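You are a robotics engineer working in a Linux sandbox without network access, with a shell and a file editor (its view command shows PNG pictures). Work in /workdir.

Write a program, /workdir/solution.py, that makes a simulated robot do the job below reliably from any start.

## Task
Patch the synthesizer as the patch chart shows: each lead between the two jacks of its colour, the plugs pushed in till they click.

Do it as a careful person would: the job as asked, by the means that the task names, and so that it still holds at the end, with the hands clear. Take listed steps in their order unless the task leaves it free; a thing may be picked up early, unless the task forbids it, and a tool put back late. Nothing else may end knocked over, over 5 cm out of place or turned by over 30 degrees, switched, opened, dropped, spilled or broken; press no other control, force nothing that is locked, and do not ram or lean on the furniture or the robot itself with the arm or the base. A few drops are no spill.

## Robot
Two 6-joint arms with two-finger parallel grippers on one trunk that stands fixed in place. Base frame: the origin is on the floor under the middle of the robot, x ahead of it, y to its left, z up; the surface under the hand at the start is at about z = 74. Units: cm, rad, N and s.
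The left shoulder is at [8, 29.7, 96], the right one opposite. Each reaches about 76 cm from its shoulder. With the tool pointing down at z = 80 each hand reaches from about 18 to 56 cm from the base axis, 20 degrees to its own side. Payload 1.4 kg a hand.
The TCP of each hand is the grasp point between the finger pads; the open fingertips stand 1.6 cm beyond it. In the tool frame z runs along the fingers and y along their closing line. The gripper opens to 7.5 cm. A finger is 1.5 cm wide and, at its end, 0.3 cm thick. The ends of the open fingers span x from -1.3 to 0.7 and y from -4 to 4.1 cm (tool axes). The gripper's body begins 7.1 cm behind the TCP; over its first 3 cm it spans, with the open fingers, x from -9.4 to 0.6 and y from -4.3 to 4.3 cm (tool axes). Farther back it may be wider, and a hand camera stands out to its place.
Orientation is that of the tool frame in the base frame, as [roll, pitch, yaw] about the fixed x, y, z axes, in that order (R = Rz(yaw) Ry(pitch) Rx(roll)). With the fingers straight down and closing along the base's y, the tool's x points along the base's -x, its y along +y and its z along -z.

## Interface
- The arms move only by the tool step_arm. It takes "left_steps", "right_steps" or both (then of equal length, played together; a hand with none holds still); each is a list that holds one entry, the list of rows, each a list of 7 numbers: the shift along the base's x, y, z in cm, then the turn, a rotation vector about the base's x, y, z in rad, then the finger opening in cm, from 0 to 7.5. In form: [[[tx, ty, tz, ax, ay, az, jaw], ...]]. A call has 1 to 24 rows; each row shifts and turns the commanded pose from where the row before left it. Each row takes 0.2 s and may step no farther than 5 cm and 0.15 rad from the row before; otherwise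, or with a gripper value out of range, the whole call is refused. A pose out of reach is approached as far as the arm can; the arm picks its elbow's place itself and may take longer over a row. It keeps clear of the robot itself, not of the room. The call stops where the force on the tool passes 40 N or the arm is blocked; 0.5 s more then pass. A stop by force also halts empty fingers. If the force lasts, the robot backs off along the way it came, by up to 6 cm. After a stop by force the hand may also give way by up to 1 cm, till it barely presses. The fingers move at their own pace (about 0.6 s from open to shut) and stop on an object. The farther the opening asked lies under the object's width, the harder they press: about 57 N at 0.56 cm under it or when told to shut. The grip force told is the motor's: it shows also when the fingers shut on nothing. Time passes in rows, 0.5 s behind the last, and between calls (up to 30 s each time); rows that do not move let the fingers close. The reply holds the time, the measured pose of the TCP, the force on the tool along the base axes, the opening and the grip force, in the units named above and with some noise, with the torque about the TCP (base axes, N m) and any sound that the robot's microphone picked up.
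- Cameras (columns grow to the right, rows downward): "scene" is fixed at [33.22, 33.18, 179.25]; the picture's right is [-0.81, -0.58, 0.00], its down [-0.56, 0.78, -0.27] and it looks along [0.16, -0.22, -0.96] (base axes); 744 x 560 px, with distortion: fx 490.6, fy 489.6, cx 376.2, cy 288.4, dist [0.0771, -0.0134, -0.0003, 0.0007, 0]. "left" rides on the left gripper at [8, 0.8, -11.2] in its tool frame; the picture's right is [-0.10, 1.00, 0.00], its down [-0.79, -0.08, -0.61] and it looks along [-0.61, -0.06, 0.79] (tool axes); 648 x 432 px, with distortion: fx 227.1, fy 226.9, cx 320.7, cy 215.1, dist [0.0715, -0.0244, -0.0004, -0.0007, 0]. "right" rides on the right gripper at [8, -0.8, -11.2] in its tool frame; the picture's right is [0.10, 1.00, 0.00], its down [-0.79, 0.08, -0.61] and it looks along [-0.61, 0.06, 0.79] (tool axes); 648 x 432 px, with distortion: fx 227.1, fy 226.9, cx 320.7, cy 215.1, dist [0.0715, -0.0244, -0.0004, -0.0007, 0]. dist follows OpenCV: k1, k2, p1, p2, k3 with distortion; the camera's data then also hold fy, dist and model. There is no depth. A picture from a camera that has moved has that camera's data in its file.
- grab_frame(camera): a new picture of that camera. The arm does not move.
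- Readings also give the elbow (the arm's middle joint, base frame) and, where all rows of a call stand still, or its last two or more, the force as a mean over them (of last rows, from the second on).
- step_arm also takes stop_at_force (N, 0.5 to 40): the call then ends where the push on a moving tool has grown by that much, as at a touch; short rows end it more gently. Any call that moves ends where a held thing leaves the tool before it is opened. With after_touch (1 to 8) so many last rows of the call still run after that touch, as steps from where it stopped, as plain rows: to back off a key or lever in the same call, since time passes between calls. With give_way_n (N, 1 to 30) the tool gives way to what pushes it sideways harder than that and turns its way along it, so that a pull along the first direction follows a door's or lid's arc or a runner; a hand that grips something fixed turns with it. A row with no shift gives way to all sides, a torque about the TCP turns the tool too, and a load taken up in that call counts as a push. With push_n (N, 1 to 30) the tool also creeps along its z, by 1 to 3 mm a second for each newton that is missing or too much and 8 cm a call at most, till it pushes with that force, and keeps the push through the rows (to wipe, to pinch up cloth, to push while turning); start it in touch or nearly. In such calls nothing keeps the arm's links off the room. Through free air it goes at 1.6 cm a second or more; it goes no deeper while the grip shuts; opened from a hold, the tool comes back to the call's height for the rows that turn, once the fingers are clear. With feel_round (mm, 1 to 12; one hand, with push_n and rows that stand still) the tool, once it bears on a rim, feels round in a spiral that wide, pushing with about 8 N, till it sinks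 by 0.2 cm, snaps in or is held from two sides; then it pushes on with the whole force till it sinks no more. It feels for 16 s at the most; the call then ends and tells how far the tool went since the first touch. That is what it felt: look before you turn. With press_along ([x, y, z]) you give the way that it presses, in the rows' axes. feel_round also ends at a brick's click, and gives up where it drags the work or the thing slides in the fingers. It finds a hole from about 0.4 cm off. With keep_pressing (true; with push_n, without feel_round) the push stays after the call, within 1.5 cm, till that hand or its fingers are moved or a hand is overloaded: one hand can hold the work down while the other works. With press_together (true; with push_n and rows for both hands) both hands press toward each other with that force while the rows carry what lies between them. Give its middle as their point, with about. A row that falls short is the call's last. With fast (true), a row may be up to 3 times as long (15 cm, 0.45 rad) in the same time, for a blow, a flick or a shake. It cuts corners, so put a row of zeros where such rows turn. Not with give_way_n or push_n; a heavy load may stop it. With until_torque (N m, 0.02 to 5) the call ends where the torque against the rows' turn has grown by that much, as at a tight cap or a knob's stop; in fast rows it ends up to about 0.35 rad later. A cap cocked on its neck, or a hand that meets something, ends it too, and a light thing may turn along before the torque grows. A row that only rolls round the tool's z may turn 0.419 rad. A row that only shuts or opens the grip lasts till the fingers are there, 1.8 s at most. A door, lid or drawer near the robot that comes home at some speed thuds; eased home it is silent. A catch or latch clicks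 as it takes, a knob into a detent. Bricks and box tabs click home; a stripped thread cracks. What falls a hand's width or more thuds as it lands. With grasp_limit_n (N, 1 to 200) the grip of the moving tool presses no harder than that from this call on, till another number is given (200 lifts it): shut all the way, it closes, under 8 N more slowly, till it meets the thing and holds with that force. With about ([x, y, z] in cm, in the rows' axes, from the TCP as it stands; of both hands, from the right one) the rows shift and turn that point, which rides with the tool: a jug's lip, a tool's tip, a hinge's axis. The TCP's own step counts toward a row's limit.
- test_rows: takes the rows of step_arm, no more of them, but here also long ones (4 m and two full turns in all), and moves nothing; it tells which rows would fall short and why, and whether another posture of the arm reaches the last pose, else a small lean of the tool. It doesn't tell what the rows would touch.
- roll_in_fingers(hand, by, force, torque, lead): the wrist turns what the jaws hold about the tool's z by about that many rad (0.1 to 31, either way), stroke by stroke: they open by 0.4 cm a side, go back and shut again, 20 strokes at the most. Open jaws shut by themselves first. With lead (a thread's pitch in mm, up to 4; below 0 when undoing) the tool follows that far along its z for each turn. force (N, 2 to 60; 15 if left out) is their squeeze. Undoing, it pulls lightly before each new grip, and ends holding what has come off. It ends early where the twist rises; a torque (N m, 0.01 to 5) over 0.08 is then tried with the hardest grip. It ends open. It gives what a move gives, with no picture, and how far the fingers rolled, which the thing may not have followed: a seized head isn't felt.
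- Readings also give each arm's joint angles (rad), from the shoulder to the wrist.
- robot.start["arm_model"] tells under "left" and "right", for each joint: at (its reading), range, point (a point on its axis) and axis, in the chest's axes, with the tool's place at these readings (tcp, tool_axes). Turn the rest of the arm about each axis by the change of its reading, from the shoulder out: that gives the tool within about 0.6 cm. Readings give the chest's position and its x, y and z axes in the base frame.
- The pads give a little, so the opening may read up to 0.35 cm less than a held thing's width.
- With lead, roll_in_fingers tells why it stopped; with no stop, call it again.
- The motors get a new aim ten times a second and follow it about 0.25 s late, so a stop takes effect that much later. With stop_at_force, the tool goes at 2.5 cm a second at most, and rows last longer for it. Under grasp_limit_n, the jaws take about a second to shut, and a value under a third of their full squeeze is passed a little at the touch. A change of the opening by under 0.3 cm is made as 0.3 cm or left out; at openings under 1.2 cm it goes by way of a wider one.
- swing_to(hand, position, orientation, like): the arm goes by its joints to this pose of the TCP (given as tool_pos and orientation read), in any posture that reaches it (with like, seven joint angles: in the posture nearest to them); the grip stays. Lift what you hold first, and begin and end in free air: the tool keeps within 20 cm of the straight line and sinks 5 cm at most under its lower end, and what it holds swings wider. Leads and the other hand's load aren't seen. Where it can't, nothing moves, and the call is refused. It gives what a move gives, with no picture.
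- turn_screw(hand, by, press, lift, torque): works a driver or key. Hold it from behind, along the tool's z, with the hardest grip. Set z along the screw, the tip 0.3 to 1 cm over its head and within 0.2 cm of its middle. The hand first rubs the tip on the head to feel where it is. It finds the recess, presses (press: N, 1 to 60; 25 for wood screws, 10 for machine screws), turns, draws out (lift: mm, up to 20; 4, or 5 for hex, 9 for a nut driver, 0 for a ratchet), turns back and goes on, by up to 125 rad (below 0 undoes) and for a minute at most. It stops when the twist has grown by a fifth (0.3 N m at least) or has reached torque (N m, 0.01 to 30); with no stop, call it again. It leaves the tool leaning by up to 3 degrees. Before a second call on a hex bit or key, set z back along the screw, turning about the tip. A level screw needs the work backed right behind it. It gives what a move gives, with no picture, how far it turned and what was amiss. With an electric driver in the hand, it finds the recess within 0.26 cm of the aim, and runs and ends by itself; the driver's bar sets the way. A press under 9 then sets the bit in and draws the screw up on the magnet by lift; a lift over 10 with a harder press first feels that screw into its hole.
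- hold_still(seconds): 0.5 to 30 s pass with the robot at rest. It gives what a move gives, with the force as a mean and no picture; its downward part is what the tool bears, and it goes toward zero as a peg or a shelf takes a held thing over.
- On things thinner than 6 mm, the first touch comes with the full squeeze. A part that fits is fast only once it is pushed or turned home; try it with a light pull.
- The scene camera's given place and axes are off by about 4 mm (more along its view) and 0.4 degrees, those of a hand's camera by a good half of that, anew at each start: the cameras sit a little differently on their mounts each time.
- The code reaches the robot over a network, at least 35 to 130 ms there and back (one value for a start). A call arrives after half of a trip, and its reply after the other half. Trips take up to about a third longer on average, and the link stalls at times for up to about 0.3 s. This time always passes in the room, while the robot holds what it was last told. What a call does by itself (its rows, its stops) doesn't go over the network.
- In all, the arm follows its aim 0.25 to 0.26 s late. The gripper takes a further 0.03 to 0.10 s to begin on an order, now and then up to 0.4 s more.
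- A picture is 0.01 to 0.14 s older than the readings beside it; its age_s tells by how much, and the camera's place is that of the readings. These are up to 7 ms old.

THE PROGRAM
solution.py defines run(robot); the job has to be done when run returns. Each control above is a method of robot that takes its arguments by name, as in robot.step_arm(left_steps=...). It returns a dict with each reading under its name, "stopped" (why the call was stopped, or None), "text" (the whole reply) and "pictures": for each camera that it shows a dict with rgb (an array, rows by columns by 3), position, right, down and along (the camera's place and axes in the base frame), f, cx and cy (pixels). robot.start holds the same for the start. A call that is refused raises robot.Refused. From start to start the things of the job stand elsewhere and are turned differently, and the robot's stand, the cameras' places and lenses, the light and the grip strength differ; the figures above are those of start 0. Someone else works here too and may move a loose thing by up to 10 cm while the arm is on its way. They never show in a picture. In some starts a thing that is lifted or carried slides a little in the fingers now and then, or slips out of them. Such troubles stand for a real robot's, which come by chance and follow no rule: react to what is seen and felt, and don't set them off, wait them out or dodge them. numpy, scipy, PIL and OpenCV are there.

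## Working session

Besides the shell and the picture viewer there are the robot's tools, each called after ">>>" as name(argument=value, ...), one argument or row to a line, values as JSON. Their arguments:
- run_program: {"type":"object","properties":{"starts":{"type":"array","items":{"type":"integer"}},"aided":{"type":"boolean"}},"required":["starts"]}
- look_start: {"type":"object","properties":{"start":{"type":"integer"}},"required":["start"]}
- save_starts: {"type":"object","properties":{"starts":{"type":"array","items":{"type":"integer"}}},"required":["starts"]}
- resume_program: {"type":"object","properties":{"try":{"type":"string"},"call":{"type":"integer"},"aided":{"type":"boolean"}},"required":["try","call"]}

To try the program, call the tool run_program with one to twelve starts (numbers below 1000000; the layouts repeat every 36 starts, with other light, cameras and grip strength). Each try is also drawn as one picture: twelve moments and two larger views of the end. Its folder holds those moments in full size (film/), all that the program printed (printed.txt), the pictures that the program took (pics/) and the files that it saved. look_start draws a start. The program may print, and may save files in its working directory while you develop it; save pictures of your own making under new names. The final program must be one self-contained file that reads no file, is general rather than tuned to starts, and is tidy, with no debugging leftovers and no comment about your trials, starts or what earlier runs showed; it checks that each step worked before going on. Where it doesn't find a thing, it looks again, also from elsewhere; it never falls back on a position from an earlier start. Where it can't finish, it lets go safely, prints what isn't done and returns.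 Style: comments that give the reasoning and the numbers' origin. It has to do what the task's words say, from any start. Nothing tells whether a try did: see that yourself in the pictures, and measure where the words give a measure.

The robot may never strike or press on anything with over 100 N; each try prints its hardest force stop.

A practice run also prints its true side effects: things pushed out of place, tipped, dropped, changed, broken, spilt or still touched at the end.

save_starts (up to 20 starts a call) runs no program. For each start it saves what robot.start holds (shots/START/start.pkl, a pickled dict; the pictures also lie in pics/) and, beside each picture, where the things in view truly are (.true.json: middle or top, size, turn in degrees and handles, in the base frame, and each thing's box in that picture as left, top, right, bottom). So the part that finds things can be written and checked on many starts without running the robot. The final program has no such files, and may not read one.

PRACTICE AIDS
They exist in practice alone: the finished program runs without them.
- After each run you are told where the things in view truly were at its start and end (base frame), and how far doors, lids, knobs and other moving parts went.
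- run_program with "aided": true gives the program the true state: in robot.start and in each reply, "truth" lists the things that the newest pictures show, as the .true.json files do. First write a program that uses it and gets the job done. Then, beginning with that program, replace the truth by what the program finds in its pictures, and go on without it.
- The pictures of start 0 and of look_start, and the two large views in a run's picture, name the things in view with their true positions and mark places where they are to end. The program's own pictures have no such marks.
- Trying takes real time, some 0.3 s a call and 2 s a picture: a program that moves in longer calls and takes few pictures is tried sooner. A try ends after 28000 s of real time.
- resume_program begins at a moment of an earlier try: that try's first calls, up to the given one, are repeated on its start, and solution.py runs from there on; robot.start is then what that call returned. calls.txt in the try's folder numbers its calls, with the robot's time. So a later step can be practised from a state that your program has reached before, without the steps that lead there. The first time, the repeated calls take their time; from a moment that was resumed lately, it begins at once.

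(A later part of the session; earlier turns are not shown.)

```bash
cd /workdir && cat src/b_panel.py src/c_plug.py src/g_plan.py
```

```text
# ---------------------------------------------------------------- the panel
# Panel frame: origin amid the jacks, x toward the knobs, y to the left. Sizes as measured on
# rectified pictures of the synthesizer: jacks 4.4 by 4.0 cm apart, rings 1.9 cm across.

PANEL_Z = TABLE + 5.1
FAR, NEAR, HALF = 12.0, -7.0, 14.5
MODULES = ['SEQ', 'OSC', 'LFO', 'ENV', 'FILTER', 'AMP']
LABELS = [['PITCH', 'WIDTH', 'SINE', 'GATE', 'CUT', 'IN'],
          ['GATE', 'OUT', 'RAMP', 'OUT', 'IN', 'PAN'],
          ['TICK', 'PITCH', 'SYNC', 'FLIP', 'OUT', 'LEVEL']]
GRID = [(col, row) for row in range(3) for col in range(6)]


def jack_place(jack):
    return np.array([4.0 * (1 - jack[1]), 4.4 * (2.5 - jack[0]), 0.])


def jack_name(jack):
    return f'{MODULES[jack[0]]} {LABELS[jack[1]][jack[0]]}'


def panel_pose(x, y, yaw, z=PANEL_Z):
    return Pose([x, y, z], rot_z(yaw))


def panel_drawing(scale):
    """The red channel of the panel, its words drawn as bars of their length."""
    k = 40
    image = np.full((int((FAR - NEAR) * k), int(2 * HALF * k)), 55, np.uint8)

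    def px(x, y):
        return int(round((HALF - y) * k - .5)), int(round((FAR - x) * k - .5))

    for s in (1, -1):
        cv2.rectangle(image, px(FAR, HALF * s), px(NEAR, 13.4 * s), 120, -1)
    for col, row in GRID:
        x, y, _ = jack_place((col, row))
        word = 0.26 * len(LABELS[row][col])
        cv2.circle(image, px(x, y), int(0.95 * k), 135, -1)
        cv2.circle(image, px(x, y), int(0.35 * k), 25, -1)
        cv2.rectangle(image, px(x - 1.2, y + word), px(x - 1.85, y - word), 150, -1)
        if row == 0:
            word = 0.27 * len(MODULES[col]) + 0.15
            cv2.rectangle(image, px(7.1, y + 2.1), px(5.55, y - 2.1), 215, -1)
            cv2.rectangle(image, px(6.7, y + word), px(5.95, y - word), 165, -1)
            cv2.circle(image, px(10.1, y), int(0.95 * k), 25, -1)
    return cv2.resize(image, None, fx=scale / k, fy=scale / k, interpolation=cv2.INTER_AREA)


def detail(grey, fine, coarse):
    """Band-passed log brightness, which is the same in any light."""
    g = np.log(grey.astype(np.float32) + 25)
    return cv2.GaussianBlur(g, (0, 0), fine) - cv2.GaussianBlur(g, (0, 0), coarse)


def best_match(image, template):
    """Correlation, row and column of the template's best place; 0 if that lies on the rim."""
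    grain = 0.01 * (np.indices(image.shape).sum(0) % 2)    # so that a blank area matches nothing
    m = cv2.matchTemplate(np.float32(image + grain), template, cv2.TM_CCOEFF_NORMED)
    _, score, _, (col, row) = cv2.minMaxLoc(m)
    if not (0 < col < m.shape[1] - 1 and 0 < row < m.shape[0] - 1):
        return 0., row, col

    def vertex(a, b, c):
        return 0.5 * (a - c) / min(a - 2 * b + c, -1e-9)

    return score, row + vertex(*m[row - 1:row + 2, col]), col + vertex(*m[row, col - 1:col + 2])


def search_panel(view):
    """The synthesizer anywhere on the table before the robot: correlation and pose."""
    scale, template = 4, detail(panel_drawing(4), 0.8, 4)
    best = (0., None)
    for yaw in rad(np.arange(-40, 41, 2.)):
        frame = panel_pose(46, 0, yaw)
        image = view.plan(frame, (38, 52), (72, 104), scale)[..., 0]
        score, row, col = best_match(detail(image, 0.6, 4), template)
        if score > best[0]:
            best = score, Pose(frame.at([38 - row / scale - FAR, 52 - col / scale - HALF, 0]), frame.R)
    return best


def aim_roughly(view, panel):
    """Corrects a hand camera's pose that may be off by up to 9 degrees, on the whole panel."""
    scale = 3
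    template = detail(panel_drawing(scale), 0.7, 3)[4 * scale:]    # without the knobs, which stand up
    soft = cv2.GaussianBlur(view.rgb[..., 0], (0, 0), 1)
    best = (-1., view)
    for a in range(-9, 10, 3):
        for b in range(-9, 10, 3):
            for c in range(-9, 10, 3):
                trial = view.moved(view.pose.nudged(np.r_[0, 0, 0, rad([a, b, c])]))
                image = trial.plan(panel, (FAR - 4 + 7, HALF + 7), (15 + 14, 2 * HALF + 14), scale, soft)
                score, row, col = best_match(detail(image, 0.5, 3), template)
                if score > best[0]:
                    shift = panel.R @ [row / scale - 7, col / scale - 7, 0]
                    best = score, trial.moved(trial.pose.shifted(shift))
    return best[1]


PANEL_DETAIL = detail(panel_drawing(10), 1.0, 12)


def ring_drawing():
    r = np.hypot(*np.mgrid[-12:13, -12:13]) / 10
    grey = 52 + 78 * np.clip((0.95 - r) * 10 + .5, 0, 1) - 110 * np.clip((0.35 - r) * 10 + .5, 0, 1)
    return cv2.GaussianBlur(grey.astype(np.float32), (0, 0), 1.0)


def find_marks(view, panel, reach, rings_only):
    """Panel points and their pixels: jacks with their labels and the gaps in the name strip,
    or, free of any error in the drawn words, the rings alone."""
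    image = detail(view.plan(panel, (FAR + 2, HALF + 2), (FAR - NEAR + 4, 2 * HALF + 4), 10)[..., 0], 0.7, 12)
    spots = [(jack_place(j), (12, 12, 12) if rings_only else (13, 20, 17)) for j in GRID]
    if not rings_only:
        spots += [(np.array([6.3, 4.4 * k, 0]), (13, 13, 20)) for k in range(-2, 3)]
    n, ring = int(reach * 10), ring_drawing()
    points, pixels = [], []
    for place, (up, down, side) in spots:
        r, c = int((FAR - place[0]) * 10), int((HALF - place[1]) * 10)
        template = ring if rings_only else PANEL_DETAIL[r - up:r + down + 1, c - side:c + side + 1]
        score, row, col = best_match(image[r + 20 - up - n:r + 21 + down + n,
                                           c + 20 - side - n:c + 21 + side + n], template)
        start = np.array([FAR - (r + .5) / 10, HALF - (c + .5) / 10, 0]) if rings_only else place
        pixel = view.pixel(panel.at(start - [(row - n) / 10, (col - n) / 10, 0]))
        if score > 0.55 and view.inside(pixel, 6):
            points.append(place)
            pixels.append(pixel)
    return np.array(points), np.array(pixels)


def whole(seen):
    """Whether a fit has jacks in all rows and columns, so that it can't be one jack aside."""
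    return seen is not None and len(seen[1]) >= 10 and (np.ptp(seen[1], axis=0)[:2] > [7, 21]).all()


def fit_panel(view, panel, slack):
    """Refits the camera's pose to the panel; slack is its doubt in cm and rad.
    Gives the refitted view and the rings that agree with it, or None."""
    weight = 0.3 / np.repeat(slack, 3)
    x = np.zeros(6)
    for reach, rings_only in ((1.4, False), (0.8, False), (0.4, True)):
        points, pixels = find_marks(view.moved(view.pose.nudged(x)), panel, reach, rings_only)
        if len(points) < 4:
            return None

        def misfit(x):
            return np.r_[(view.moved(view.pose.nudged(x)).pixel(panel.at(points)) - pixels).ravel(), x * weight]

        for loss in ('soft_l1', 'cauchy'):
            x = least_squares(misfit, x, loss=loss, f_scale=0.7, x_scale=np.repeat(slack, 3), max_nfev=30).x
    good = np.linalg.norm(misfit(x)[:-6].reshape(-1, 2), axis=1) < 1
    return (view.moved(view.pose.nudged(x)), points[good], pixels[good]) if good.sum() >= 4 else None


# ---------------------------------------------------------------- plugs in pictures
# Measured on close pictures: a pin 3 cm long and 0.6 thick, a barrel 3 cm long and 1.4 thick,
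# then a tapered sleeve of 1.2 cm.

PIN_LENGTH, TO_MIDDLE, BARREL_RADIUS = 3.0, 4.5, 0.7

# Each lead's chroma (red against green, yellow against blue, in log units) beside the table's.
HUES = {'red': (0.67, 0.46), 'orange': (0.40, 0.74), 'yellow': (0.12, 0.87), 'green': (-0.39, 0.17),
        'blue': (-0.23, -0.60), 'purple': (0.27, -0.37), 'pink': (0.33, 0.02), 'white': (0.03, 0.04)}
TO_TONES = np.array([[1, 1, 1], [1, -1, 0], [1, 1, -2]]) / np.array([[3], [2 ** .5], [6 ** .5]])


class Plug:
    """A plug by the middle of its barrel and the way that its pin points."""

    def __init__(self, middle, way):
        self.middle, self.way = np.asarray(middle, float), unit(way)

    @property
    def tip(self):
        return self.middle + TO_MIDDLE * self.way

    def under(self, pose):
        return Plug(pose.at(self.middle), pose.R @ self.way)

    def frame(self, side):
        """Origin at the tip, z along the pin, y as near as may be to `side`."""
        x = unit(np.cross(side, self.way))
        return Pose(self.tip, np.array([x, np.cross(self.way, x), self.way]).T)


def tones(rgb):
    """Log brightness and chroma."""
    return cv2.transform(np.log(rgb.astype(np.float32) + 10), TO_TONES)


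def hue_of(chroma):
    return min(HUES, key=lambda name: norm(chroma - HUES[name]))


def likeness(tone, colour, ground, strict):
    """From 0 to 1, how much pixels look like the lead; ground is the tone of what lies behind."""
    chroma, hue = tone[..., 1:], np.array(HUES[colour], np.float32)
    if colour == 'white':
        pale = np.clip(2 - np.linalg.norm(chroma - hue, axis=-1) / (0.13 if strict else 0.2), 0, 1)
        return pale * np.clip((tone[..., 0] - ground) / 0.25, 0, 1)
    along = chroma @ hue / (hue @ hue)
    aside = np.abs(chroma @ np.array([-hue[1], hue[0]]) / (hue @ hue)) / np.maximum(along, 0.1)
    return np.clip(along / 0.3 - 1, 0, 1) * np.clip(2 - aside / (0.25 if strict else 0.45), 0, 1)


def probe_weights():
    """Points of a plug's outline and inside as mixes of the pixels of three places on its axis
    (0.3, 3 and 6 cm from the tip) and of steps of 1 cm aside, ahead and ahead as foreshortened."""
    def mix(s, aside=0., ahead=0., bulge=0., place=1.):
        t = (s - 0.3) / 2.7 if s < 3 else (s - 3) / 3
        share = [1 - t, t, 0] if s < 3 else [0, 1 - t, t]
        return np.outer([place, aside, ahead, bulge], share).ravel()

    rim = [(0.3, 0, 0.3, 0, 0, 1)] * 2    # from the tip, aside, ahead, bulge, normal aside, normal ahead
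    for k in (1, -1):
        rim += [(0.3, 0.21 * k, 0.21, 0, 0.7 * k, 0.7)]
        rim += [(s, 0.3 * k, 0, 0, k, 0) for s in (0.5, 1., 1.5, 2.1)]
        rim += [(3., a * k, 0, (0.49 - a * a) ** .5, 0.2 * k, 1) for a in (0.42, 0.52)]
        rim += [(s, 0.7 * k, 0, 0, k, 0) for s in (3.2, 3.6, 4.1, 4.6, 5.2, 5.8)]
        rim += [(6., a * k, 0, -(0.49 - a * a) ** .5, 0.2 * k, -1) for a in (0.52, 0.58)]
        rim += [(7., 0.32 * k, 0, 0, k, 0)]
    fill = [(s, a, 1) for s in (3.3, 4.1, 4.9, 5.7) for a in (-0.45, 0, 0.45)] + [(6.7, 0, 1), (7.3, 0, 1)]
    fill += [(s, a, -1) for s in (3.3, 4.5, 5.7) for a in (-1.05, 1.05)]
    fill += [(s, 0, -2) for s in (0.6, 1.2, 1.8)] + [(7.2, a, -1) for a in (-0.7, 0.7)]
    return (np.array([r[0] for r in rim]), np.array([mix(*r[:4]) for r in rim]),
            np.array([mix(r[0], r[4], r[5], place=0) for r in rim]),
            np.array([f[0] for f in fill]), np.array([mix(*f[:2]) for f in fill]), np.array([f[2] for f in fill]))


RIM_AT, RIM, RIM_NORMAL, FILL_AT, FILL, FILL_SIGN = probe_weights()


def probe(image, uv):
    uv = np.clip(uv, -9, 9999).astype(np.float32)
    return cv2.remap(image, uv[..., 0], uv[..., 1], cv2.INTER_LINEAR, borderMode=cv2.BORDER_REPLICATE)


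class Sight:
    """Rates poses of a plug on one picture, by the edges along its outline and by its colour.
    `shown` is the stretch of the plug, in cm from its tip, that no fingers hide."""

    def __init__(self, view, colour, near, shown=(0, 8), strict=False):
        self.view = view
        self.scale = view.f[0] / max(view.pose.local(near)[2], 3)
        self.tone = tones(cv2.GaussianBlur(view.rgb, (0, 0), 0.6)) - np.float32([0, *view.grey])
        self.sharp = self.tone * np.float32([1, 1.3, 1.3])
        self.soft = cv2.GaussianBlur(self.sharp, (0, 0), max(0.6, 0.12 * self.scale))
        ring = near + 3 * np.array([view.pose.R @ level(a) for a in np.arange(0, 6.2, 0.2)])
        ground = np.percentile(probe(self.tone, view.pixel(ring[None]))[0, :, 0], 60)
        self.like = likeness(self.tone, colour, ground, strict).astype(np.float32)
        self.rim = (RIM_AT >= shown[0]) & (RIM_AT <= shown[1])
        self.fill = (FILL_AT >= shown[0]) & (FILL_AT <= shown[1])

    def anchors(self, middles, ways):
        axis = middles[:, None] + ways[:, None] * (TO_MIDDLE - np.array([0.3, 3., 6.]))[:, None]
        ray = unit(axis - self.view.pose.p)
        aside = unit(np.cross(ways[:, None], ray))
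        at, right, ahead = self.view.pixel(np.stack([axis, axis + 0.5 * aside, axis + 0.5 * np.cross(ray, aside)]))
        slant = np.abs((ray * ways[:, None]).sum(-1, keepdims=True))
        return np.concatenate([at, 2 * (right - at), 2 * (ahead - at), 2 * (ahead - at) * slant], 1)

    def parts(self, middles, ways, fine=True):
        anchors = self.anchors(middles, ways)
        reach = max(0.9 / self.scale, 0.07) if fine else max(1.2 / self.scale, 0.2)
        image = self.sharp if fine else self.soft
        inner, outer = (probe(image, (RIM + k * reach * RIM_NORMAL)[self.rim] @ anchors) for k in (-1, 1))
        edges = np.sqrt(np.minimum(np.linalg.norm(inner - outer, axis=-1), 0.7))
        like, sign = probe(self.like, FILL[self.fill] @ anchors), FILL_SIGN[self.fill]
        return edges, like @ (sign / (sign > 0).sum())

    def rate(self, middles, ways, fine=True):
        edges, colour = self.parts(middles, ways, fine)
        return edges.mean(1) + 0.5 * colour

    def chroma(self, plug):
        uv = FILL[FILL_SIGN > 0] @ self.anchors(plug.middle[None], plug.way[None])
        return np.median(probe(self.tone, uv)[0, :, 1:], 0)


def doubts(shift, lean, shift_axes=np.eye(3), lean_axes=np.eye(3)):
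    """Standard deviations of a plug's middle (cm) and of its way (rad) along the columns of the axes."""
    return np.block([[shift_axes * shift, np.zeros((3, 3))], [np.zeros((3, 3)), lean_axes * lean]])


def ray_axes(view, point):
    """Axes of which the third runs from the camera to the point."""
    return Plug(point, point - view.pose.p).frame(view.pose.R[:, 0]).R


def fit_plug(sights, guess, doubt, tries=5000):
    """The plug's pose that suits all sights and the guess best, and its mean rating. Many poses
    are drawn round the guess; the best are then mixed, which follows the long ridge in depth."""
    rng = np.random.default_rng(0)

    def poses(z):
        x = z @ doubt.T
        return guess.middle + x[:, :3], unit(guess.way + x[:, 3:])

    def merit(z, fine):
        return sum(sight.rate(*poses(z), fine) for sight in sights) - 0.006 * (z ** 2).sum(1)

    z = rng.normal(size=(tries, 6)) * 1.2
    jitter = np.array([0.3] * 3 + [0.1] * 3) / np.maximum(np.linalg.norm(doubt, axis=0), [0.3] * 3 + [0.1] * 3)
    for k in range(16):
        best = z[np.argsort(-merit(z, k > 4))[:40 if k < 6 else 20]]
        a, b, c = best[rng.integers(len(best), size=(3, 400))]
        z = np.vstack([best, a + (b - c) * rng.uniform(0, 0.9, (400, 1))
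                       + rng.normal(size=(400, 6)) * jitter * 0.75 ** k])
    middle, way = poses(best[:5].mean(0, keepdims=True))
    return Plug(middle[0], way[0]), float(np.mean([sight.rate(middle, way)[0] for sight in sights]))


# ---------------------------------------------------------------- grips and places
# A lying plug can only be gripped across, and so it can't be pushed in between its neighbours.
# The hands therefore regrip in the air: while one lets a plug hang by the cable, the other catches
# it by the pin and holds it out, and the first takes it by the barrel, from behind.

Y = np.array([0., 1., 0.])
STATION_X, STATION_Y, STATION_Z = 45., 10., 117.    # a hanging plug's middle, in both arms' reach
CABLE, CABLE_BEND = 27.5, 1.2                       # as measured on hanging leads
SWING_DECAY = 8.                                    # s for a swing to shrink to 1/e
# Two places in the catching pose's frame for a close stereo pair: aside, and on the way in.
CATCH_STANDS = {name: np.array([[-3, 8. * side, -6], [-3, 0, -6]]) for name, side in SIDE.items()}


def by_tip(tip, way):
    return Plug(np.asarray(tip) - TO_MIDDLE * unit(way), way)


def pin_grip(slant=rad(27)):
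    """The pin's end between the pads; slanted, the barrel stands clear of the widening fingers."""
    return by_tip([0.1, 0, -0.1], [np.cos(slant), 0, -np.sin(slant)])


def barrel_grip(lean):
    """The barrel's rear in the fingertips. At a lean of 25 degrees the hand is equally narrow
    before and behind the upright plug, and the fingertips end 0.7 cm above the panel."""
    way = np.array([np.sin(lean), 0, np.cos(lean)])
    return by_tip([-0.55, 0, 0] + 5.4 * way, way)


def flat(plug):
    """A plug in the tool frame as the shut pads must hold it: midway between them."""
    return Plug(plug.middle * (1 - Y), plug.way * (1 - Y))


def hanging(plug):
    """Where the other plug's middle hangs when this one is held."""
    rise = np.arcsin(np.clip(-plug.way[2], -1, 1))
    end = plug.middle - 2.7 * plug.way
    drop = CABLE - CABLE_BEND * (rise + np.pi / 2 + np.cos(rise)) + 2.7
    return end - 2. * plug.way * [1, 1, 0] - drop * UP


def first_reachable(hand, poses, leeway=0.06):
    return next((pose for pose in poses if hand.leeway(pose) > leeway), None) or max(poses, key=hand.leeway)


def offering(hand, twist):
    """The pose in which the hand lets the free plug hang at the station. A cable that would leave
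    the held plug upward could fall to any side, so the hand then rolls it toward the middle."""
    spot = np.array([STATION_X, STATION_Y * SIDE[hand.name], STATION_Z])
    poses = []
    for share in (1, 0.7, 0.4, 0):
        R = tool(bearing(hand.name, spot) + share * twist, rad(112))
        if hand.hold != 'barrel' and hand.plug.way[0] > 0:
            R = R @ rot_z(SIDE[hand.name] * rad(90))
        poses.append(Pose(spot - hanging(hand.plug.under(Pose(np.zeros(3), R))), R))
    return first_reachable(hand, poses)


def facing(hand, point, distance, heading, lean=84):
    """The hand's camera looks at the point past the fingers: nearly level, so that the wall is
    behind it, or from higher up where the wrist cannot bend so far."""
    camera = hand.mount.p + distance * unit([-0.2, 0, 1])
    return first_reachable(hand, [placed(tool(heading, rad(less)), camera, point) for less in range(lean, 20, -6)])


def plan_catch(hand, plug):
    """The pose that takes a hanging plug by its pin. A bent cable may tilt the plug by 50 degrees;
    the hand follows by its roll, and comes from a side where it need not lean far."""
    plans = []
    for slant in range(2, 43, 5):
        for aside in range(-75, 76, 15):
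            side = level(bearing(hand.name, plug.middle) + rad(90 + aside))
            pose = plug.frame(side) * pin_grip(rad(slant)).frame(Y).inverse()
            lean = np.degrees(angle(pose.R[:, 2], -UP))
            if min(hand.leeway(pose * Pose(at, np.eye(3))) for at in (np.zeros(3), *CATCH_STANDS[hand.name])) > 0.08:
                plans.append((((slant - 27) / 10) ** 2 + (aside / 40) ** 2 + ((lean - 105) / 30) ** 2, pose))
    if not plans:
        raise Trouble('the plug hangs out of reach')
    return min(plans, key=lambda plan: plan[0])[1]


def handover(taker, holder, place, grip, held):
    """Poses of both hands for passing the holder's plug to the taker at a place. The hands are
    level and some 120 degrees apart, where their fingers clear each other by about 1 cm."""
    ahead = (bearing('left', place) + bearing('right', place)) / 2
    taking = Pose(place, tool(ahead - SIDE[taker.name] * rad(60), rad(80)))
    frame = grip.under(taking).frame(taking.R[:, 1])
    poses = [frame * Pose(np.zeros(3), rot_z(a)) * held.frame(Y).inverse() for a in rad(np.arange(0, 360, 3))]
    return taking, min((pose for pose in poses if pose.R[:, 2] @ taking.R[:, 1] * SIDE[holder.name] < 0),
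                       key=lambda pose: abs(pose.R[2, 2]))


def beside(hand, point, height):
    """Where a hand waits with the second plug: clear of the other hand, within the cable's length."""
    p = np.r_[(point + 15 * unit(SIDE[hand.name] * Y - level(bearing(hand.name, point))))[:2], height]
    lean = np.clip(2 * norm((p - shoulder(hand.name))[:2]) - 20, 25, 55)
    return first_reachable(hand, [Pose(p, tool(bearing(hand.name, p), rad(lean - less))) for less in range(0, 50, 5)])


def upright(hand, plug, tip, heading=None):
    """The pose that stands the held plug upright with its tip there; at the end of the arm's
    reach the plug may lean a little."""
    heading = bearing(hand.name, tip) if heading is None else heading
    lean = np.arctan2(plug.way[0], plug.way[2])
    return first_reachable(hand, [placed(tool(heading, lean + rad(more)), plug.tip, tip) for more in range(16)], 0.2)


def needed_lean(hand, points):
    """The least lean from 25 degrees on at which the hand reaches 5 cm above all these jacks."""
    for lean in rad(np.arange(25, 60)):
        if all(hand.leeway(placed(tool(bearing(hand.name, p), lean), barrel_grip(lean).tip, p + 5 * UP)) > 0.35
               for p in points):
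            break
    return lean


def hand_points(jaw):
    """Points on the gripper's outside, in the tool frame: fingers, plate, motor and camera."""
    corners = [finger_corners(jaw, side) for side in (1, -1)]
    fingers = [c[:4] + (c[4:] - c[:4]) * t for c in corners for t in (0, 0.15, 0.3, 0.5, 0.75, 1)]
    plate = [[x, y, -8.6] for x in (0.6, -4.4, -9.4) for y in (-4.3, 0, 4.3)]
    motor = [[-4.4 + 3.3 * np.cos(a), 3.3 * np.sin(a), z] for a in np.arange(6) for z in (-13, -19)]
    camera = [[x, y, z] for x in (4, 7.2, 10.2) for y in (-2, 2) for z in (-10.6, -13.6)]
    return np.vstack(fingers + [plate, motor, camera])


def box_distance(points, low, high):
    return np.linalg.norm(np.maximum(np.maximum(low - points, points - high), 0), axis=-1).min()


def room_for(points, panel, chart, seated):
    """How far the points are from the synthesizer with its knobs and plugs, and from the chart."""
    local = panel.local(points)
    return min([box_distance(local, [NEAR, -HALF, -6], [FAR, HALF, 0]),
                box_distance(local, [8.5, -13, 0], [FAR, 13, 2.5]),
                box_distance(chart.local(points), [0, -CARD_HALF, -12], [CARD_TOP, CARD_HALF, 0.5])]
               + [box_distance(local - jack_place(jack), [-1, -1, 0], [1, 1, 6]) for jack in seated])


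def pick_choices():
    """(cost, skew, lean, its direction from the bearing), cheapest first. A skew between the fingers
    and the plug turns the plug as they shut; a lean gives reach, at about 4 mm a degree."""
    leans = [(0, 0)] + [(lean, aside) for lean in range(5, 46, 5) for aside in (0, -30, 30, -60, 60)]
    return sorted((((skew / 22) ** 2 + (lean / 20) ** 2, rad(skew), rad(lean), rad(aside))
                   for skew in range(-40, 41, 10) for lean, aside in leans), key=lambda choice: choice[0])


PICK_CHOICES = pick_choices()
PICK_JAW, PICK_BACK = 2.8, 8.


def plan_pick(hand, plug, room):
    """The best grip across a lying plug's barrel: cost and pose; room(points) tells their clearance."""
    points = hand_points(PICK_JAW)
    along = np.arctan2(plug.way[1], plug.way[0])
    for cost, skew, lean, aside in PICK_CHOICES:
        for flip in (np.pi, 0):
            R = turn(np.cross(level(bearing(hand.name, plug.middle) + aside), UP) * lean) @ tool(along + flip + skew, 0)
            pose = placed(R, [0, 0, 1.05], plug.middle)
            # The lowest fingertip comes down to the surface that the plug lies on, no farther.
            under = plug.middle[2] - BARREL_RADIUS - pose.at(hand_points(1.4))[:, 2].min()
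            pose = pose.shifted(R[:, 2] * min(under, 0.1) / R[2, 2] * (under > 0))
            if min(hand.leeway(pose), hand.leeway(pose.shifted(-PICK_BACK * R[:, 2]))) < 0.1:
                continue
            body = pose.at(points)
            if body[points[:, 2] < -2, 2].min() > TABLE + 1.5 and room(body) > 1.2:
                return cost, pose
    return np.inf, None
```

```bash
cd /workdir && cat src/d_chart.py src/d_table.py src/f_calib.py dbg.py lg.sh ev.sh; cat runs/022_start0/solution.py; echo ------; cat solution.py
```

```text
# ---------------------------------------------------------------- the chart
# Chart frame: origin amid the card's lower edge, x up the card, y to the left. As measured on
# rectified pictures, the card is 30 by 42 cm, leans at 60 degrees and draws the jacks as discs
# of 2 cm, 6.52 by 4.45 cm apart.

CARD_TOP, CARD_HALF, CARD_LEAN = 30., 21., rad(60)


def disc_place(jack):
    return np.array([17.1 + 4.45 * (1 - jack[1]), 6.52 * (2.5 - jack[0]), 0.])


def chart_drawing(scale):
    """The card without its colours: a grey field in columns, the discs' rims and holes, the key."""
    k = 20
    image = np.full((int((CARD_TOP + 2) * k), int((2 * CARD_HALF + 2) * k)), 125, np.uint8)

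    def box(x0, x1, y0, y1, grey):
        cv2.rectangle(image, px(x0, y0), px(x1, y1), grey, -1)

    def px(x, y):
        return int(round((CARD_HALF + 1 - y) * k - .5)), int(round((CARD_TOP + 1 - x) * k - .5))

    box(0, CARD_TOP, -CARD_HALF, CARD_HALF, 200)
    box(27.6, 29.4, -7.8, 19.6, 110)
    box(8.9, 27.1, -19.7, 19.7, 160)
    for x in (1.7, 3.6, 5.45, 7.3):
        for y in (18.85, -1.25):
            box(x - 0.7, x + 0.7, y - 1, y + 1, 100)
            box(x - 0.45, x + 0.45, y - 15, y - 1.5, 120)
    for col, row in GRID:
        x, y, _ = disc_place((col, row))
        word = 0.3 * len(LABELS[row][col])
        cv2.circle(image, px(x, y), k, 100, -1)
        cv2.circle(image, px(x, y), int(0.35 * k), 40, -1)
        box(x - 1.95, x - 1.3, y - word, y + word, 110)
        if row == 0:
            box(24.9, 26.1, y - 2.1, y + 2.1, 100)
    return cv2.resize(image, None, fx=scale / k, fy=scale / k, interpolation=cv2.INTER_AREA)


def search_chart(view, panel):
    """The chart behind the synthesizer: correlation and pose."""
    grey = cv2.GaussianBlur(cv2.cvtColor(view.rgb, cv2.COLOR_RGB2GRAY), (0, 0), 0.7)

    def trial(foot, yaw, scale, template):
        frame = Pose(foot, rot_z(yaw) @ rot_y(-CARD_LEAN))
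        image = view.plan(frame, (CARD_TOP + 3.5, CARD_HALF + 21), (CARD_TOP + 7, 2 * CARD_HALF + 42), scale, grey)
        score, row, col = best_match(detail(image, 0.6, 1.5 * scale), template)
        return score, yaw, Pose(frame.at([2.5 - row / scale, 20 - col / scale, 0]), frame.R)

    template = detail(chart_drawing(2), 0.7, 3)
    best = max((trial([x, panel.p[1], TABLE], yaw, 2, template) for x in np.arange(panel.p[0] + 10, 82, 2)
                for yaw in rad(np.arange(-32, 33, 4))), key=lambda found: found[0])
    template = detail(chart_drawing(4), 0.8, 6)
    for step in (1, 0.5, 0.25):
        _, yaw, pose = best
        best = max((trial([pose.p[0] + dx * step, pose.p[1], TABLE], yaw + rad(dy) * step, 4, template)
                    for dx in (-1, 0, 1) for dy in (-2, 0, 2)), key=lambda found: found[0])
    return best[0], best[2]


def read_chart(view, chart):
    """{colour: its two jacks}, or None unless each colour on the card marks just two discs."""
    tone = tones(view.rgb)
    ring = np.array([0.62 * level(a) for a in np.arange(16) * np.pi / 8])
    marked = {}
    for jack in GRID:
        uv = view.pixel(chart.at(disc_place(jack) + np.vstack([ring, 2.6 * ring])))
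        if not view.inside(uv).all():
            return None
        inner, outer = probe(tone, uv[None])[0].reshape(2, -1, 3)
        # The grey field round a disc is its white balance; unused discs are grey, too.
        disc = np.median(inner, 0) - np.percentile(outer, [70, 50, 50], axis=0).diagonal()
        colour = hue_of(disc[1:] + HUES['white'])
        if colour != 'white' or disc[0] > 0.045:
            marked.setdefault(colour, []).append(jack)
    return marked if marked and all(len(jacks) == 2 for jacks in marked.values()) else None


# ---------------------------------------------------------------- leads on the table

LYING = TABLE + BARREL_RADIUS


def table_chroma(view, panel):
    """The chroma of the bare table beside the synthesizer: the camera's white balance."""
    x, y = np.mgrid[-14:16:0.5, -30:30:0.5]
    beside = (np.abs(y) > HALF + 1) | (x < NEAR - 1)
    uv = view.pixel(panel.at(np.stack([x[beside], y[beside], np.full(beside.sum(), TABLE - PANEL_Z)], -1)))
    tone = probe(tones(cv2.GaussianBlur(view.rgb, (0, 0), 1)), uv[view.inside(uv)][None])[0]
    tone = tone[tone[:, 0] > np.percentile(tone[:, 0], 60) - 0.5]    # not the fingers, not the floor
    return np.median(tone[:, 1:], 0)


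def finger_corners(jaw, side):
    """One finger's corners in the tool frame, from the robot's description and its outline in pictures."""
    return np.array([[x, side * (jaw / 2 + y), z] for z, thick, wide in ((1.6, 0.3, -0.5), (-6.4, 3., -9.4))
                     for x in (0.65, wide) for y in (0, thick)])


def outlines(view, panel, chart):
    """A mask of the pixels that the synthesizer, the chart and the camera's own gripper take up."""
    mask = np.zeros(view.rgb.shape[:2], np.uint8)
    bodies = [panel.at([[x, y, z] for x in (NEAR, FAR) for y in (-HALF, HALF) for z in (0, TABLE - PANEL_Z)]),
              chart.at([[x, y * (CARD_HALF + 1.5), 0] for x in (-1, CARD_TOP + 1) for y in (-1, 1)])]
    if view.hand:
        plate = [[x, y, z] for x in (0.6, -9.4) for y in (-5, 5) for z in (-6.4, -12)]
        bodies += [view.tool.at(part) for part in (finger_corners(view.jaw, 1), finger_corners(view.jaw, -1), plate)]
    for corners in bodies:
        edges = np.array([a + (b - a) * t for a in corners for b in corners for t in (0, 0.17, 0.33, 0.5)])
        edges = edges[view.pose.local(edges)[:, 2] > 3]
        if len(edges):
            cv2.fillConvexPoly(mask, cv2.convexHull(np.int32(view.pixel(edges))), 1)
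    return mask


def lying_plugs(view, colour, centre, size, hidden, height=LYING):
    """Plugs of that colour that lie level within a square round the centre: (rating, plug), best first."""
    scale, corner = 4, centre[:2] + size / 2
    ground = Pose([0, 0, height], np.eye(3))
    soft = cv2.GaussianBlur(view.rgb, (0, 0), 0.6)
    tone = tones(view.plan(ground, corner, (size, size), scale, soft)) - np.float32([0, *view.grey])
    around = cv2.medianBlur(np.uint8(np.clip(tone * 40 + [0, 128, 128], 0, 255)), 21)
    around = (around.astype(np.float32) - np.float32([0, 128, 128])) / 40
    like = likeness(tone, colour, around[..., 0], True).astype(np.float32)
    blob = cv2.GaussianBlur(like, (0, 0), 0.45 * scale) - cv2.GaussianBlur(like, (0, 0), 1.5 * scale)
    blob *= view.plan(ground, corner, (size, size), scale, 1 - hidden)
    rows, cols = np.nonzero((blob == cv2.dilate(blob, np.ones((7, 7)))) & (blob > 0.25))
    found = []
    for k in np.argsort(-blob[rows, cols])[:10]:
        spot = np.r_[corner - (np.array([rows[k], cols[k]]) + .5) / scale, height]
        if any(norm(spot - plug.middle) < 1.9 for _, plug in found):
            continue
        sight = Sight(view, colour, spot, strict=True)
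        ways = np.repeat([level(a) for a in np.arange(32) * np.pi / 16], 9, 0)
        middles = spot + ways * np.tile(np.linspace(-1.6, 1.6, 9), 32)[:, None]
        rough = sight.rate(middles, ways, False)
        if rough.max() < 0.6:
            continue
        first = np.argmax(rough)
        opposite = np.argmax(rough - 9 * (ways @ ways[first] > -0.8))
        plug, rating = max((fit_plug([sight], Plug(middles[n], ways[n]), doubts([0.4, 0.4, 0], [0.2, 0.2, 0]), 300)
                            for n in (first, opposite)), key=lambda fit: fit[1])
        # A plug has one even ground on both sides; floorboards and cardboard have a colour, the table none.
        aside = np.cross(UP, plug.way)
        beside = np.array([[plug.middle + plug.way * a + aside * b for a in range(-2, 6) for b in (-1.5, 1.5)]])
        apart = np.abs(probe(sight.tone, view.pixel(beside))[0] - around[rows[k], cols[k]]) / [0.35, 0.12, 0.12]
        rating -= 0.5 * (apart.max(1) > 1).mean() + np.clip(norm(around[rows[k], cols[k], 1:]) - 0.15, 0, 0.2)
        ends = view.pixel(np.array([plug.middle + plug.way * a for a in (-2.5, 0, 3)]))
        if hue_of(sight.chroma(plug)) == colour and view.inside(ends).all() and not probe(hidden, ends[None]).any():
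            found.append((rating, plug))
    return sorted(found, key=lambda pair: -pair[0])


# ---------------------------------------------------------------- calibration

def calibrate(rig, panel, sightings):
    """Fits the joints' zero errors, the cameras' mounts and the synthesizer's place to sightings
    (view, points, pixels) of its jacks. Gives the panel's pose and each sighting's misfit in pixels."""
    # The doubts are those that the robot's description gives for joints and cameras.
    arm = np.r_[rad([1.5, 1, 1, 3.5, 3.5, 3.5]), [0.2] * 3, [rad(0.25)] * 3]
    doubt = np.r_[arm, arm, [0.4, 0.4, 0.8], [rad(0.4)] * 3, [3, 3, 0.1, 0.15]]
    scene = View(rig.robot.start['pictures']['scene']).pose
    hands = list(rig.hands.values())
    angles = [joints(v.hand.name, v.reading) if v.hand else None for v, _, _ in sightings]
    yaw = np.arctan2(panel.R[1, 0], panel.R[0, 0])

    def unpack(z):
        x = z * doubt
        arms = {h: (x[12 * k:12 * k + 6], h.given_mount.nudged(x[12 * k + 6:12 * k + 12]))
                for k, h in enumerate(hands)}
        return arms, scene.nudged(x[24:30]), panel_pose(panel.p[0] + x[30], panel.p[1] + x[31],
                                                        yaw + x[32], PANEL_Z + x[33])

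    def errors(z):
        arms, scene_pose, place = unpack(z)
        for (view, points, pixels), q in zip(sightings, angles):
            pose = scene_pose
            if q is not None:
                offsets, mount = arms[view.hand]
                pose = forward(view.hand.name, q + offsets)[0] * mount
            yield view.moved(pose).pixel(place.at(points)) - pixels

    def misfit(z):
        # The play of the joints, about 1 mm, shifts all jacks of a picture alike: 1 pixel.
        parts = [np.r_[((e - e.mean(0)) / 0.6).ravel(), e.mean(0) / (0.8 if q is not None else 0.2)]
                 for e, q in zip(errors(z), angles)]
        return np.concatenate(parts + [z])

    z = least_squares(misfit, np.zeros(len(doubt)), loss='soft_l1', f_scale=2., max_nfev=25).x
    arms, rig.scene_pose, place = unpack(z)
    for hand in hands:
        hand.offsets, hand.mount = arms[hand]
    return place, [float(np.sqrt((e ** 2).sum(1).mean())) for e in errors(z)]


def viewpoint(hand, target, heading, lean, distance):
    """A tool pose whose camera has the target amid the part of its picture that the gripper leaves
    free, as near as the arm can get to the wished lean and distance."""
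    for more in range(0, 12):
        R = tool(bearing(hand.name, target) + heading * (1 - more / 14), rad(lean + 3 * more))
        pose = placed(R, hand.mount.p, target - R @ unit([-0.27, 0, 1]) * (distance + 0.7 * more))
        if hand.leeway(pose) > 0.1 and min(pose.p[2], pose.at(hand.mount.p)[2]) > PANEL_Z + 7:
            return pose
    return None


def parking(hand):
    s = SIDE[hand.name]
    return Pose([12, 50 * s, 100], tool(s * rad(60), rad(15)))


def lookout(hand, x, y, lean):
    """A pose from which the hand's camera, about 40 cm up, overlooks the table."""
    p = np.array([x, y * SIDE[hand.name], 102.])
    poses = [Pose(p, tool(0.3 * bearing(hand.name, p), rad(lean + more))) for more in range(0, 30, 3)]
    return next((pose for pose in poses if hand.leeway(pose) > 0.1), poses[-1])


def park(rig, *hands):
    away = {hand: parking(hand) for hand in hands or rig.hands.values() if norm(hand.aim.p - parking(hand).p) > 2}
    if away:
        rig.move(away, speed=30, straight=False, bows={hand: max(0, 112 - hand.aim.p[2]) * 0.6 * UP for hand in away})


def find_synthesizer(rig):
    """Its rough pose, from the scene camera or else from the hands' cameras."""
    park(rig)
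    score, panel = search_panel(rig.look())
    for hand in rig.hands.values():
        for lean in (5, 20):
            if score < 0.55:
                rig.move({hand: lookout(hand, 34, 8, lean)}, straight=False)
                score, panel = max((score, panel), search_panel(rig.look(hand)), key=lambda found: found[0])
        park(rig)
    if score < 0.35:
        raise Trouble('the synthesizer is not to be seen')
    return panel


def survey(rig):
    """Finds the synthesizer and calibrates the arms and the cameras on its jacks."""
    panel = find_synthesizer(rig)
    scene = rig.look()
    seen = fit_panel(scene, panel, (1., 0.005))
    sightings = [(scene,) + seen[1:]] if whole(seen) else []
    rig.grey['scene'] = table_chroma(scene, panel)
    for hand in rig.hands.values():
        taken = 0
        for heading, lean, distance in ((0, 5, 33), (0, 25, 22), (0.8, 15, 27), (0.5, 50, 30),
                                        (-0.5, 50, 30), (-0.8, 15, 27)):
            pose = viewpoint(hand, panel.at([1.5, 0, 0]), heading * SIDE[hand.name], lean, distance)
            if pose is None:
                continue
            rig.move({hand: pose}, speed=30, straight=False)
            view = rig.look(hand)
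            seen = fit_panel(view if taken else aim_roughly(view, panel), panel, (2., 0.1))
            if whole(seen) or taken and seen and len(seen[1]) >= 8:
                if not taken:
                    rig.grey[hand.name] = table_chroma(seen[0], panel)
                sightings.append((view,) + seen[1:])
                taken += 1
                panel, misfits = calibrate(rig, panel, sightings)
        park(rig)
        if taken < 3:
            raise Trouble(f'the {hand.name} camera does not make out the jacks')
    log('misfits', np.round(misfits, 1), [len(s[1]) for s in sightings])
    if max(misfits) > 3:
        raise Trouble('the sightings of the synthesizer disagree')
    return panel
import sys,pickle,time,os
sys.path.insert(0,'/workdir')
import numpy as np
np.set_printoptions(precision=2,suppress=True,linewidth=170)
class Wrap:
    """logs every call to log.txt"""
    def __init__(s,robot):
        s.r=robot; s.start=robot.start; s.Refused=robot.Refused; s.n=0; s.f=open('log.txt','w',buffering=1); s.truth=robot.start.get('truth'); s.t=0
        sys.stdout=s.f
    def __getattr__(s,name):
        def f(**kw):
            r=getattr(s.r,name)(**kw); s.n+=1
            if 'truth' in r: s.truth=r['truth']
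            if 't' in r:
                s.t=r['t']
                ex={k[:40]:str(v)[:130] for k,v in r.items() if not any(k.endswith(e) for e in ['tool_pos','orientation','ft_force','wrist_torque','grip_width','grasp_force','joint angles','elbow',"tool's z of",'mean force']) and k not in ('text','t','pictures','truth','chest position','chest axes') and v is not None}
                hs=[h for h in ('left','right') if h+'_steps' in kw] or ['left','right']
                print(f"  #{s.n} {r['t']}",*[f"{h[0]}:{r[h+'_tool_pos']} F{r[h+'_ft_force']} w{r[h+'_grip_width']}" for h in hs],{k:v for k,v in kw.items() if 'steps' not in k} or '',ex or '')
            else: print(f'  #{s.n}',name,kw)
            return r
        return f
def say(*a): print(*a,file=sys.__stdout__); print(*a)
def save(obj,name): pickle.dump(obj,open(name,'wb'))
def state(rig,robot,name,*more):
    save((robot.n,{n:{k:v for k,v in h.__dict__.items()} for n,h in rig.hands.items()},rig.scene_pose,more),name+'.pkl'); print('STATE',name,robot.n)
def restore(robot,f):
    import core
    n,hs,sp,more=pickle.load(open(f,'rb'))
    rig=object.__new__(core.Rig); rig.robot=robot; rig.scene_pose=sp; rig.hands={}; robot.n=n
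    for k,d in hs.items(): h=object.__new__(core.Hand); h.__dict__=d; rig.hands[k]=h
    return (rig,)+more
def precal(rig,k):
    p,hs,rig.scene_pose=pickle.load(open(f'/workdir/cal{k}.pkl','rb'))
    for n,(o,m) in hs.items(): rig.hands[n].offsets,rig.hands[n].mount=o,m
    return p
def plugs(robot,colour):
    return sorted([np.array(t['centre']) for t in robot.truth if t['name']==colour+' plug'],key=lambda c:c[2])
def startno(): return int(os.getcwd().split('start')[-1])
def keep(view,name):
    import cv2
    save((view.pose,{k:v for k,v in view.picture.items()},getattr(view,'reading',None),getattr(getattr(view,'hand',None),'name',None)),name+'.view')
def getview(f):
    import core
    pose,pic,reading,hand=pickle.load(open(f,'rb')); v=core.View(pic,pose); v.reading=reading; v.handname=hand; return v
def tile(ims,cols,out):
    import cv2
    H=max(i.shape[0] for i in ims); W=max(i.shape[1] for i in ims)
    ims=[cv2.copyMakeBorder(np.ascontiguousarray(i),0,H-i.shape[0],0,W-i.shape[1],0) for i in ims]
    while len(ims)%cols: ims.append(np.zeros_like(ims[0]))
    cv2.imwrite(out,np.vstack([np.hstack(ims[k:k+cols]) for k in range(0,len(ims),cols)])[...,::-1],[1,90])
def draw(im,view,plug,k=1,col=(0,255,255),off=(0,0)):
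    import core,cv2
    s=object.__new__(core.Sight); s.view=view
    for u in (core.RIM@s.anchors(plug.middle[None],plug.way[None]))[0]:
        cv2.circle(im,tuple(int(round(x)) for x in ((u-off+.5)*k-.5)*16),8 if k<2 else 14,col,-1,cv2.LINE_AA,4)
def zoom(view,plugs,text='',half=50,k=3):
    import cv2
    c=np.clip(view.pixel(plugs[0].middle+plugs[0].way*0.9),half,np.array(view.rgb.shape[1::-1])-half).astype(int)-half
    im=cv2.resize(view.rgb[c[1]:c[1]+2*half,c[0]:c[0]+2*half],None,fx=k,fy=k,interpolation=cv2.INTER_CUBIC)
    for p,col in zip(plugs,[(0,255,255),(255,255,0),(255,0,0)]): draw(im,view,p,k,col,c)
    cv2.putText(im,text,(3,12),0,0.42,(255,255,0),1); return im
def loadpic(f):
    import json,cv2
    p=json.load(open(f[:-4]+'.json')); p['rgb']=cv2.imread(f)[...,::-1].copy(); return p
ZOOMS=[]
def hook(robot):
    import core
    def trace(views,fits,guess):
        for v,(p,r) in zip(views,fits):
            ZOOMS.append(zoom(v,[p],f'#{robot.n} {v.hand.name[0] if v.hand else "s"} {r:.2f}',45,2.5))
            os.makedirs('z',exist_ok=True); import cv2; cv2.imwrite(f'z/{robot.n:04d}_{len(ZOOMS):03d}.jpg',ZOOMS[-1][...,::-1])
    core.trace=trace; core.mark=lambda job,c: dump(job,robot,c)
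def dump(job,robot,name):
    r=job.rig.robot; job.rig.robot=None
    os.makedirs('st',exist_ok=True); save((robot.n,job),f'st/{robot.n}.pkl'); job.rig.robot=r; print('STATE',name,robot.n,[(h.name,h.hold) for h in job.hands],'t',robot.t,'real',round(time.time()-T0))
def undump(robot,f):
    n,job=pickle.load(open(f,'rb')); job.rig.robot=robot; robot.n=n; return job
T0=time.time()
def quick(robot,k):
    import core
    rig=core.Rig(robot); job=core.Job(rig); job.panel=precal(rig,k); job.chart=pickle.load(open(f'/workdir/data/{k}_chartpose.pkl','rb'))
    job.patch=dict(red=[(0,0),(1,2)],yellow=[(0,1),(3,0)],green=[(0,2),(2,2)],blue=[(1,1),(4,1)],pink=[(1,0),(2,0)],purple=[(2,1),(4,0)],orange=[(3,1),(5,2)],white=[(5,0),(4,2)])
    for n in rig.grey: rig.grey[n]=core.table_chroma(getview(f'/workdir/data/{k}_{n if n=="scene" else n+"0"}.view'),job.panel)
    return job
#!/bin/bash
# compact log: no plain calls
grep -v -E "grab_frame|^  #[0-9]+ [0-9.]+( [lr]:\[[^]]*\] F\[[^]]*\] w[-0-9.]+)+ *$" $1/log.txt | sed -e 's/np.float64//g; s/array//g; s/  */ /g' | cut -c1-${2:-220}
#!/bin/bash
# events only
grep -E "^STATE|lead:|^pushed|^caught|^inspected|^no panel|stopped': '[^s]|force|heard': '[^s]|out of reach" $1/log.txt | grep -v feel_round | awk '/^STATE/{if($2!=c){printf "\n[%s #%s t%s] ",$2,$3,$(NF-2)}; c=$2; n=$3; next} /^caught/{printf "c%s ",$2; next} /^pushed/{s=$0; gsub(/ +/," ",s); if(s~/snap/) printf "SNAP "; else printf "%s ",s; next} {s=$0; gsub(/ +/," ",s); printf "<#%s %s> ",n,substr(s,1,'${2:-60}')}'; echo
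import sys; sys.path.insert(0,'/workdir')
from dbg import *
from core import *
A='green orange red white blue yellow purple pink'.split(); B='pink yellow purple blue red white orange green'.split()
def run(robot):
    k=startno(); robot=Wrap(robot); hook(robot); job=quick(robot,k)
    try:
        for c in (B if k in (2,7) else A): job.patch_lead(c)
    except Trouble as e: say('gave up',c,e); return
    park(job.rig); job.rig.look(); say('done',robot.t,round(time.time()-T0))
------
import sys; sys.path.insert(0,'/workdir')
from dbg import *
from core import *
FIRST='green green red red yellow yellow blue blue purple purple pink pink'.split()
def run(robot):
    k=startno(); robot=Wrap(robot); hook(robot); job=quick(robot,k); rig=job.rig; colour=FIRST[k]
    while sorted(str(h.hold) for h in job.hands)!=['barrel','pin']:
        try: core_mark(job,colour); job.step(colour)
        except Trouble as e:
            say(e); job.troubles+=1; job.recover()
            if job.troubles>1: return
    core_mark(job,colour)
    hand=[h for h in job.hands if h.hold=='barrel'][0]; helper=job.other(hand)
    jack=job.patch[colour][k%2]; spot=job.spot(jack); heading=bearing(hand.name,spot); R=rot_z(heading)
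    rig.go({hand: Pose(spot + 45 * UP - 4 * level(heading), tool(heading, rad(80))), helper: beside(helper, spot, 113)})
    rig.go({hand: placed(tool(heading, rad(50)), hand.plug.tip, spot + 17 * UP), helper: beside(helper, spot, 103)})
    rig.go({hand: upright(hand, hand.plug, spot + 9 * UP), helper: beside(helper, spot, 96)})
    rig.go({hand: upright(hand, hand.plug, spot + 2.5 * UP)}, speed=10)
    view=job.panel_view(hand); sl=job.slide(hand,colour,view); hand.plug=Plug(hand.plug.middle+sl*Y,hand.plug.way)
    rng=np.random.default_rng(k); F=(5,10,18)[k%3]
    for n in range(20):
        off=np.r_[rng.uniform(-1,1,2)*[0.35,0.22],0.5]*([1,1,1] if n else [0,0,1]); pt=spot+R@off
        for i in range(2):
            e=pt-view.tool.at(hand.plug.tip)
            if i and norm(e[:2])<0.12 and abs(e[2])<0.3: break
            rig.go({hand:hand.aim.shifted(e)},speed=4); view=job.panel_view(hand)
        hov=(view.tool.at(hand.plug.tip)-spot)@R; t=robot.t
        rig.send({hand:[hand.aim]*6},push_n=F,press_along=[0,0,-1]); h=rig.heard; t=robot.t-t
        view=job.panel_view(hand); land=(view.tool.at(hand.plug.tip)-spot)@R
        print('PECK',F,off[:2],hov,land,'%.1f'%t,round(hand.force[2]),h)
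        if land[2]<-0.4:
            rig.go({hand:hand.aim.shifted((0.8-land[2])*UP)},speed=4); view=job.panel_view(hand)
        if n%5==4: job.slide(hand,colour,view)
    say('done',robot.t,round(time.time()-T0))
import core
def core_mark(job,c): core.mark(job,c)
```

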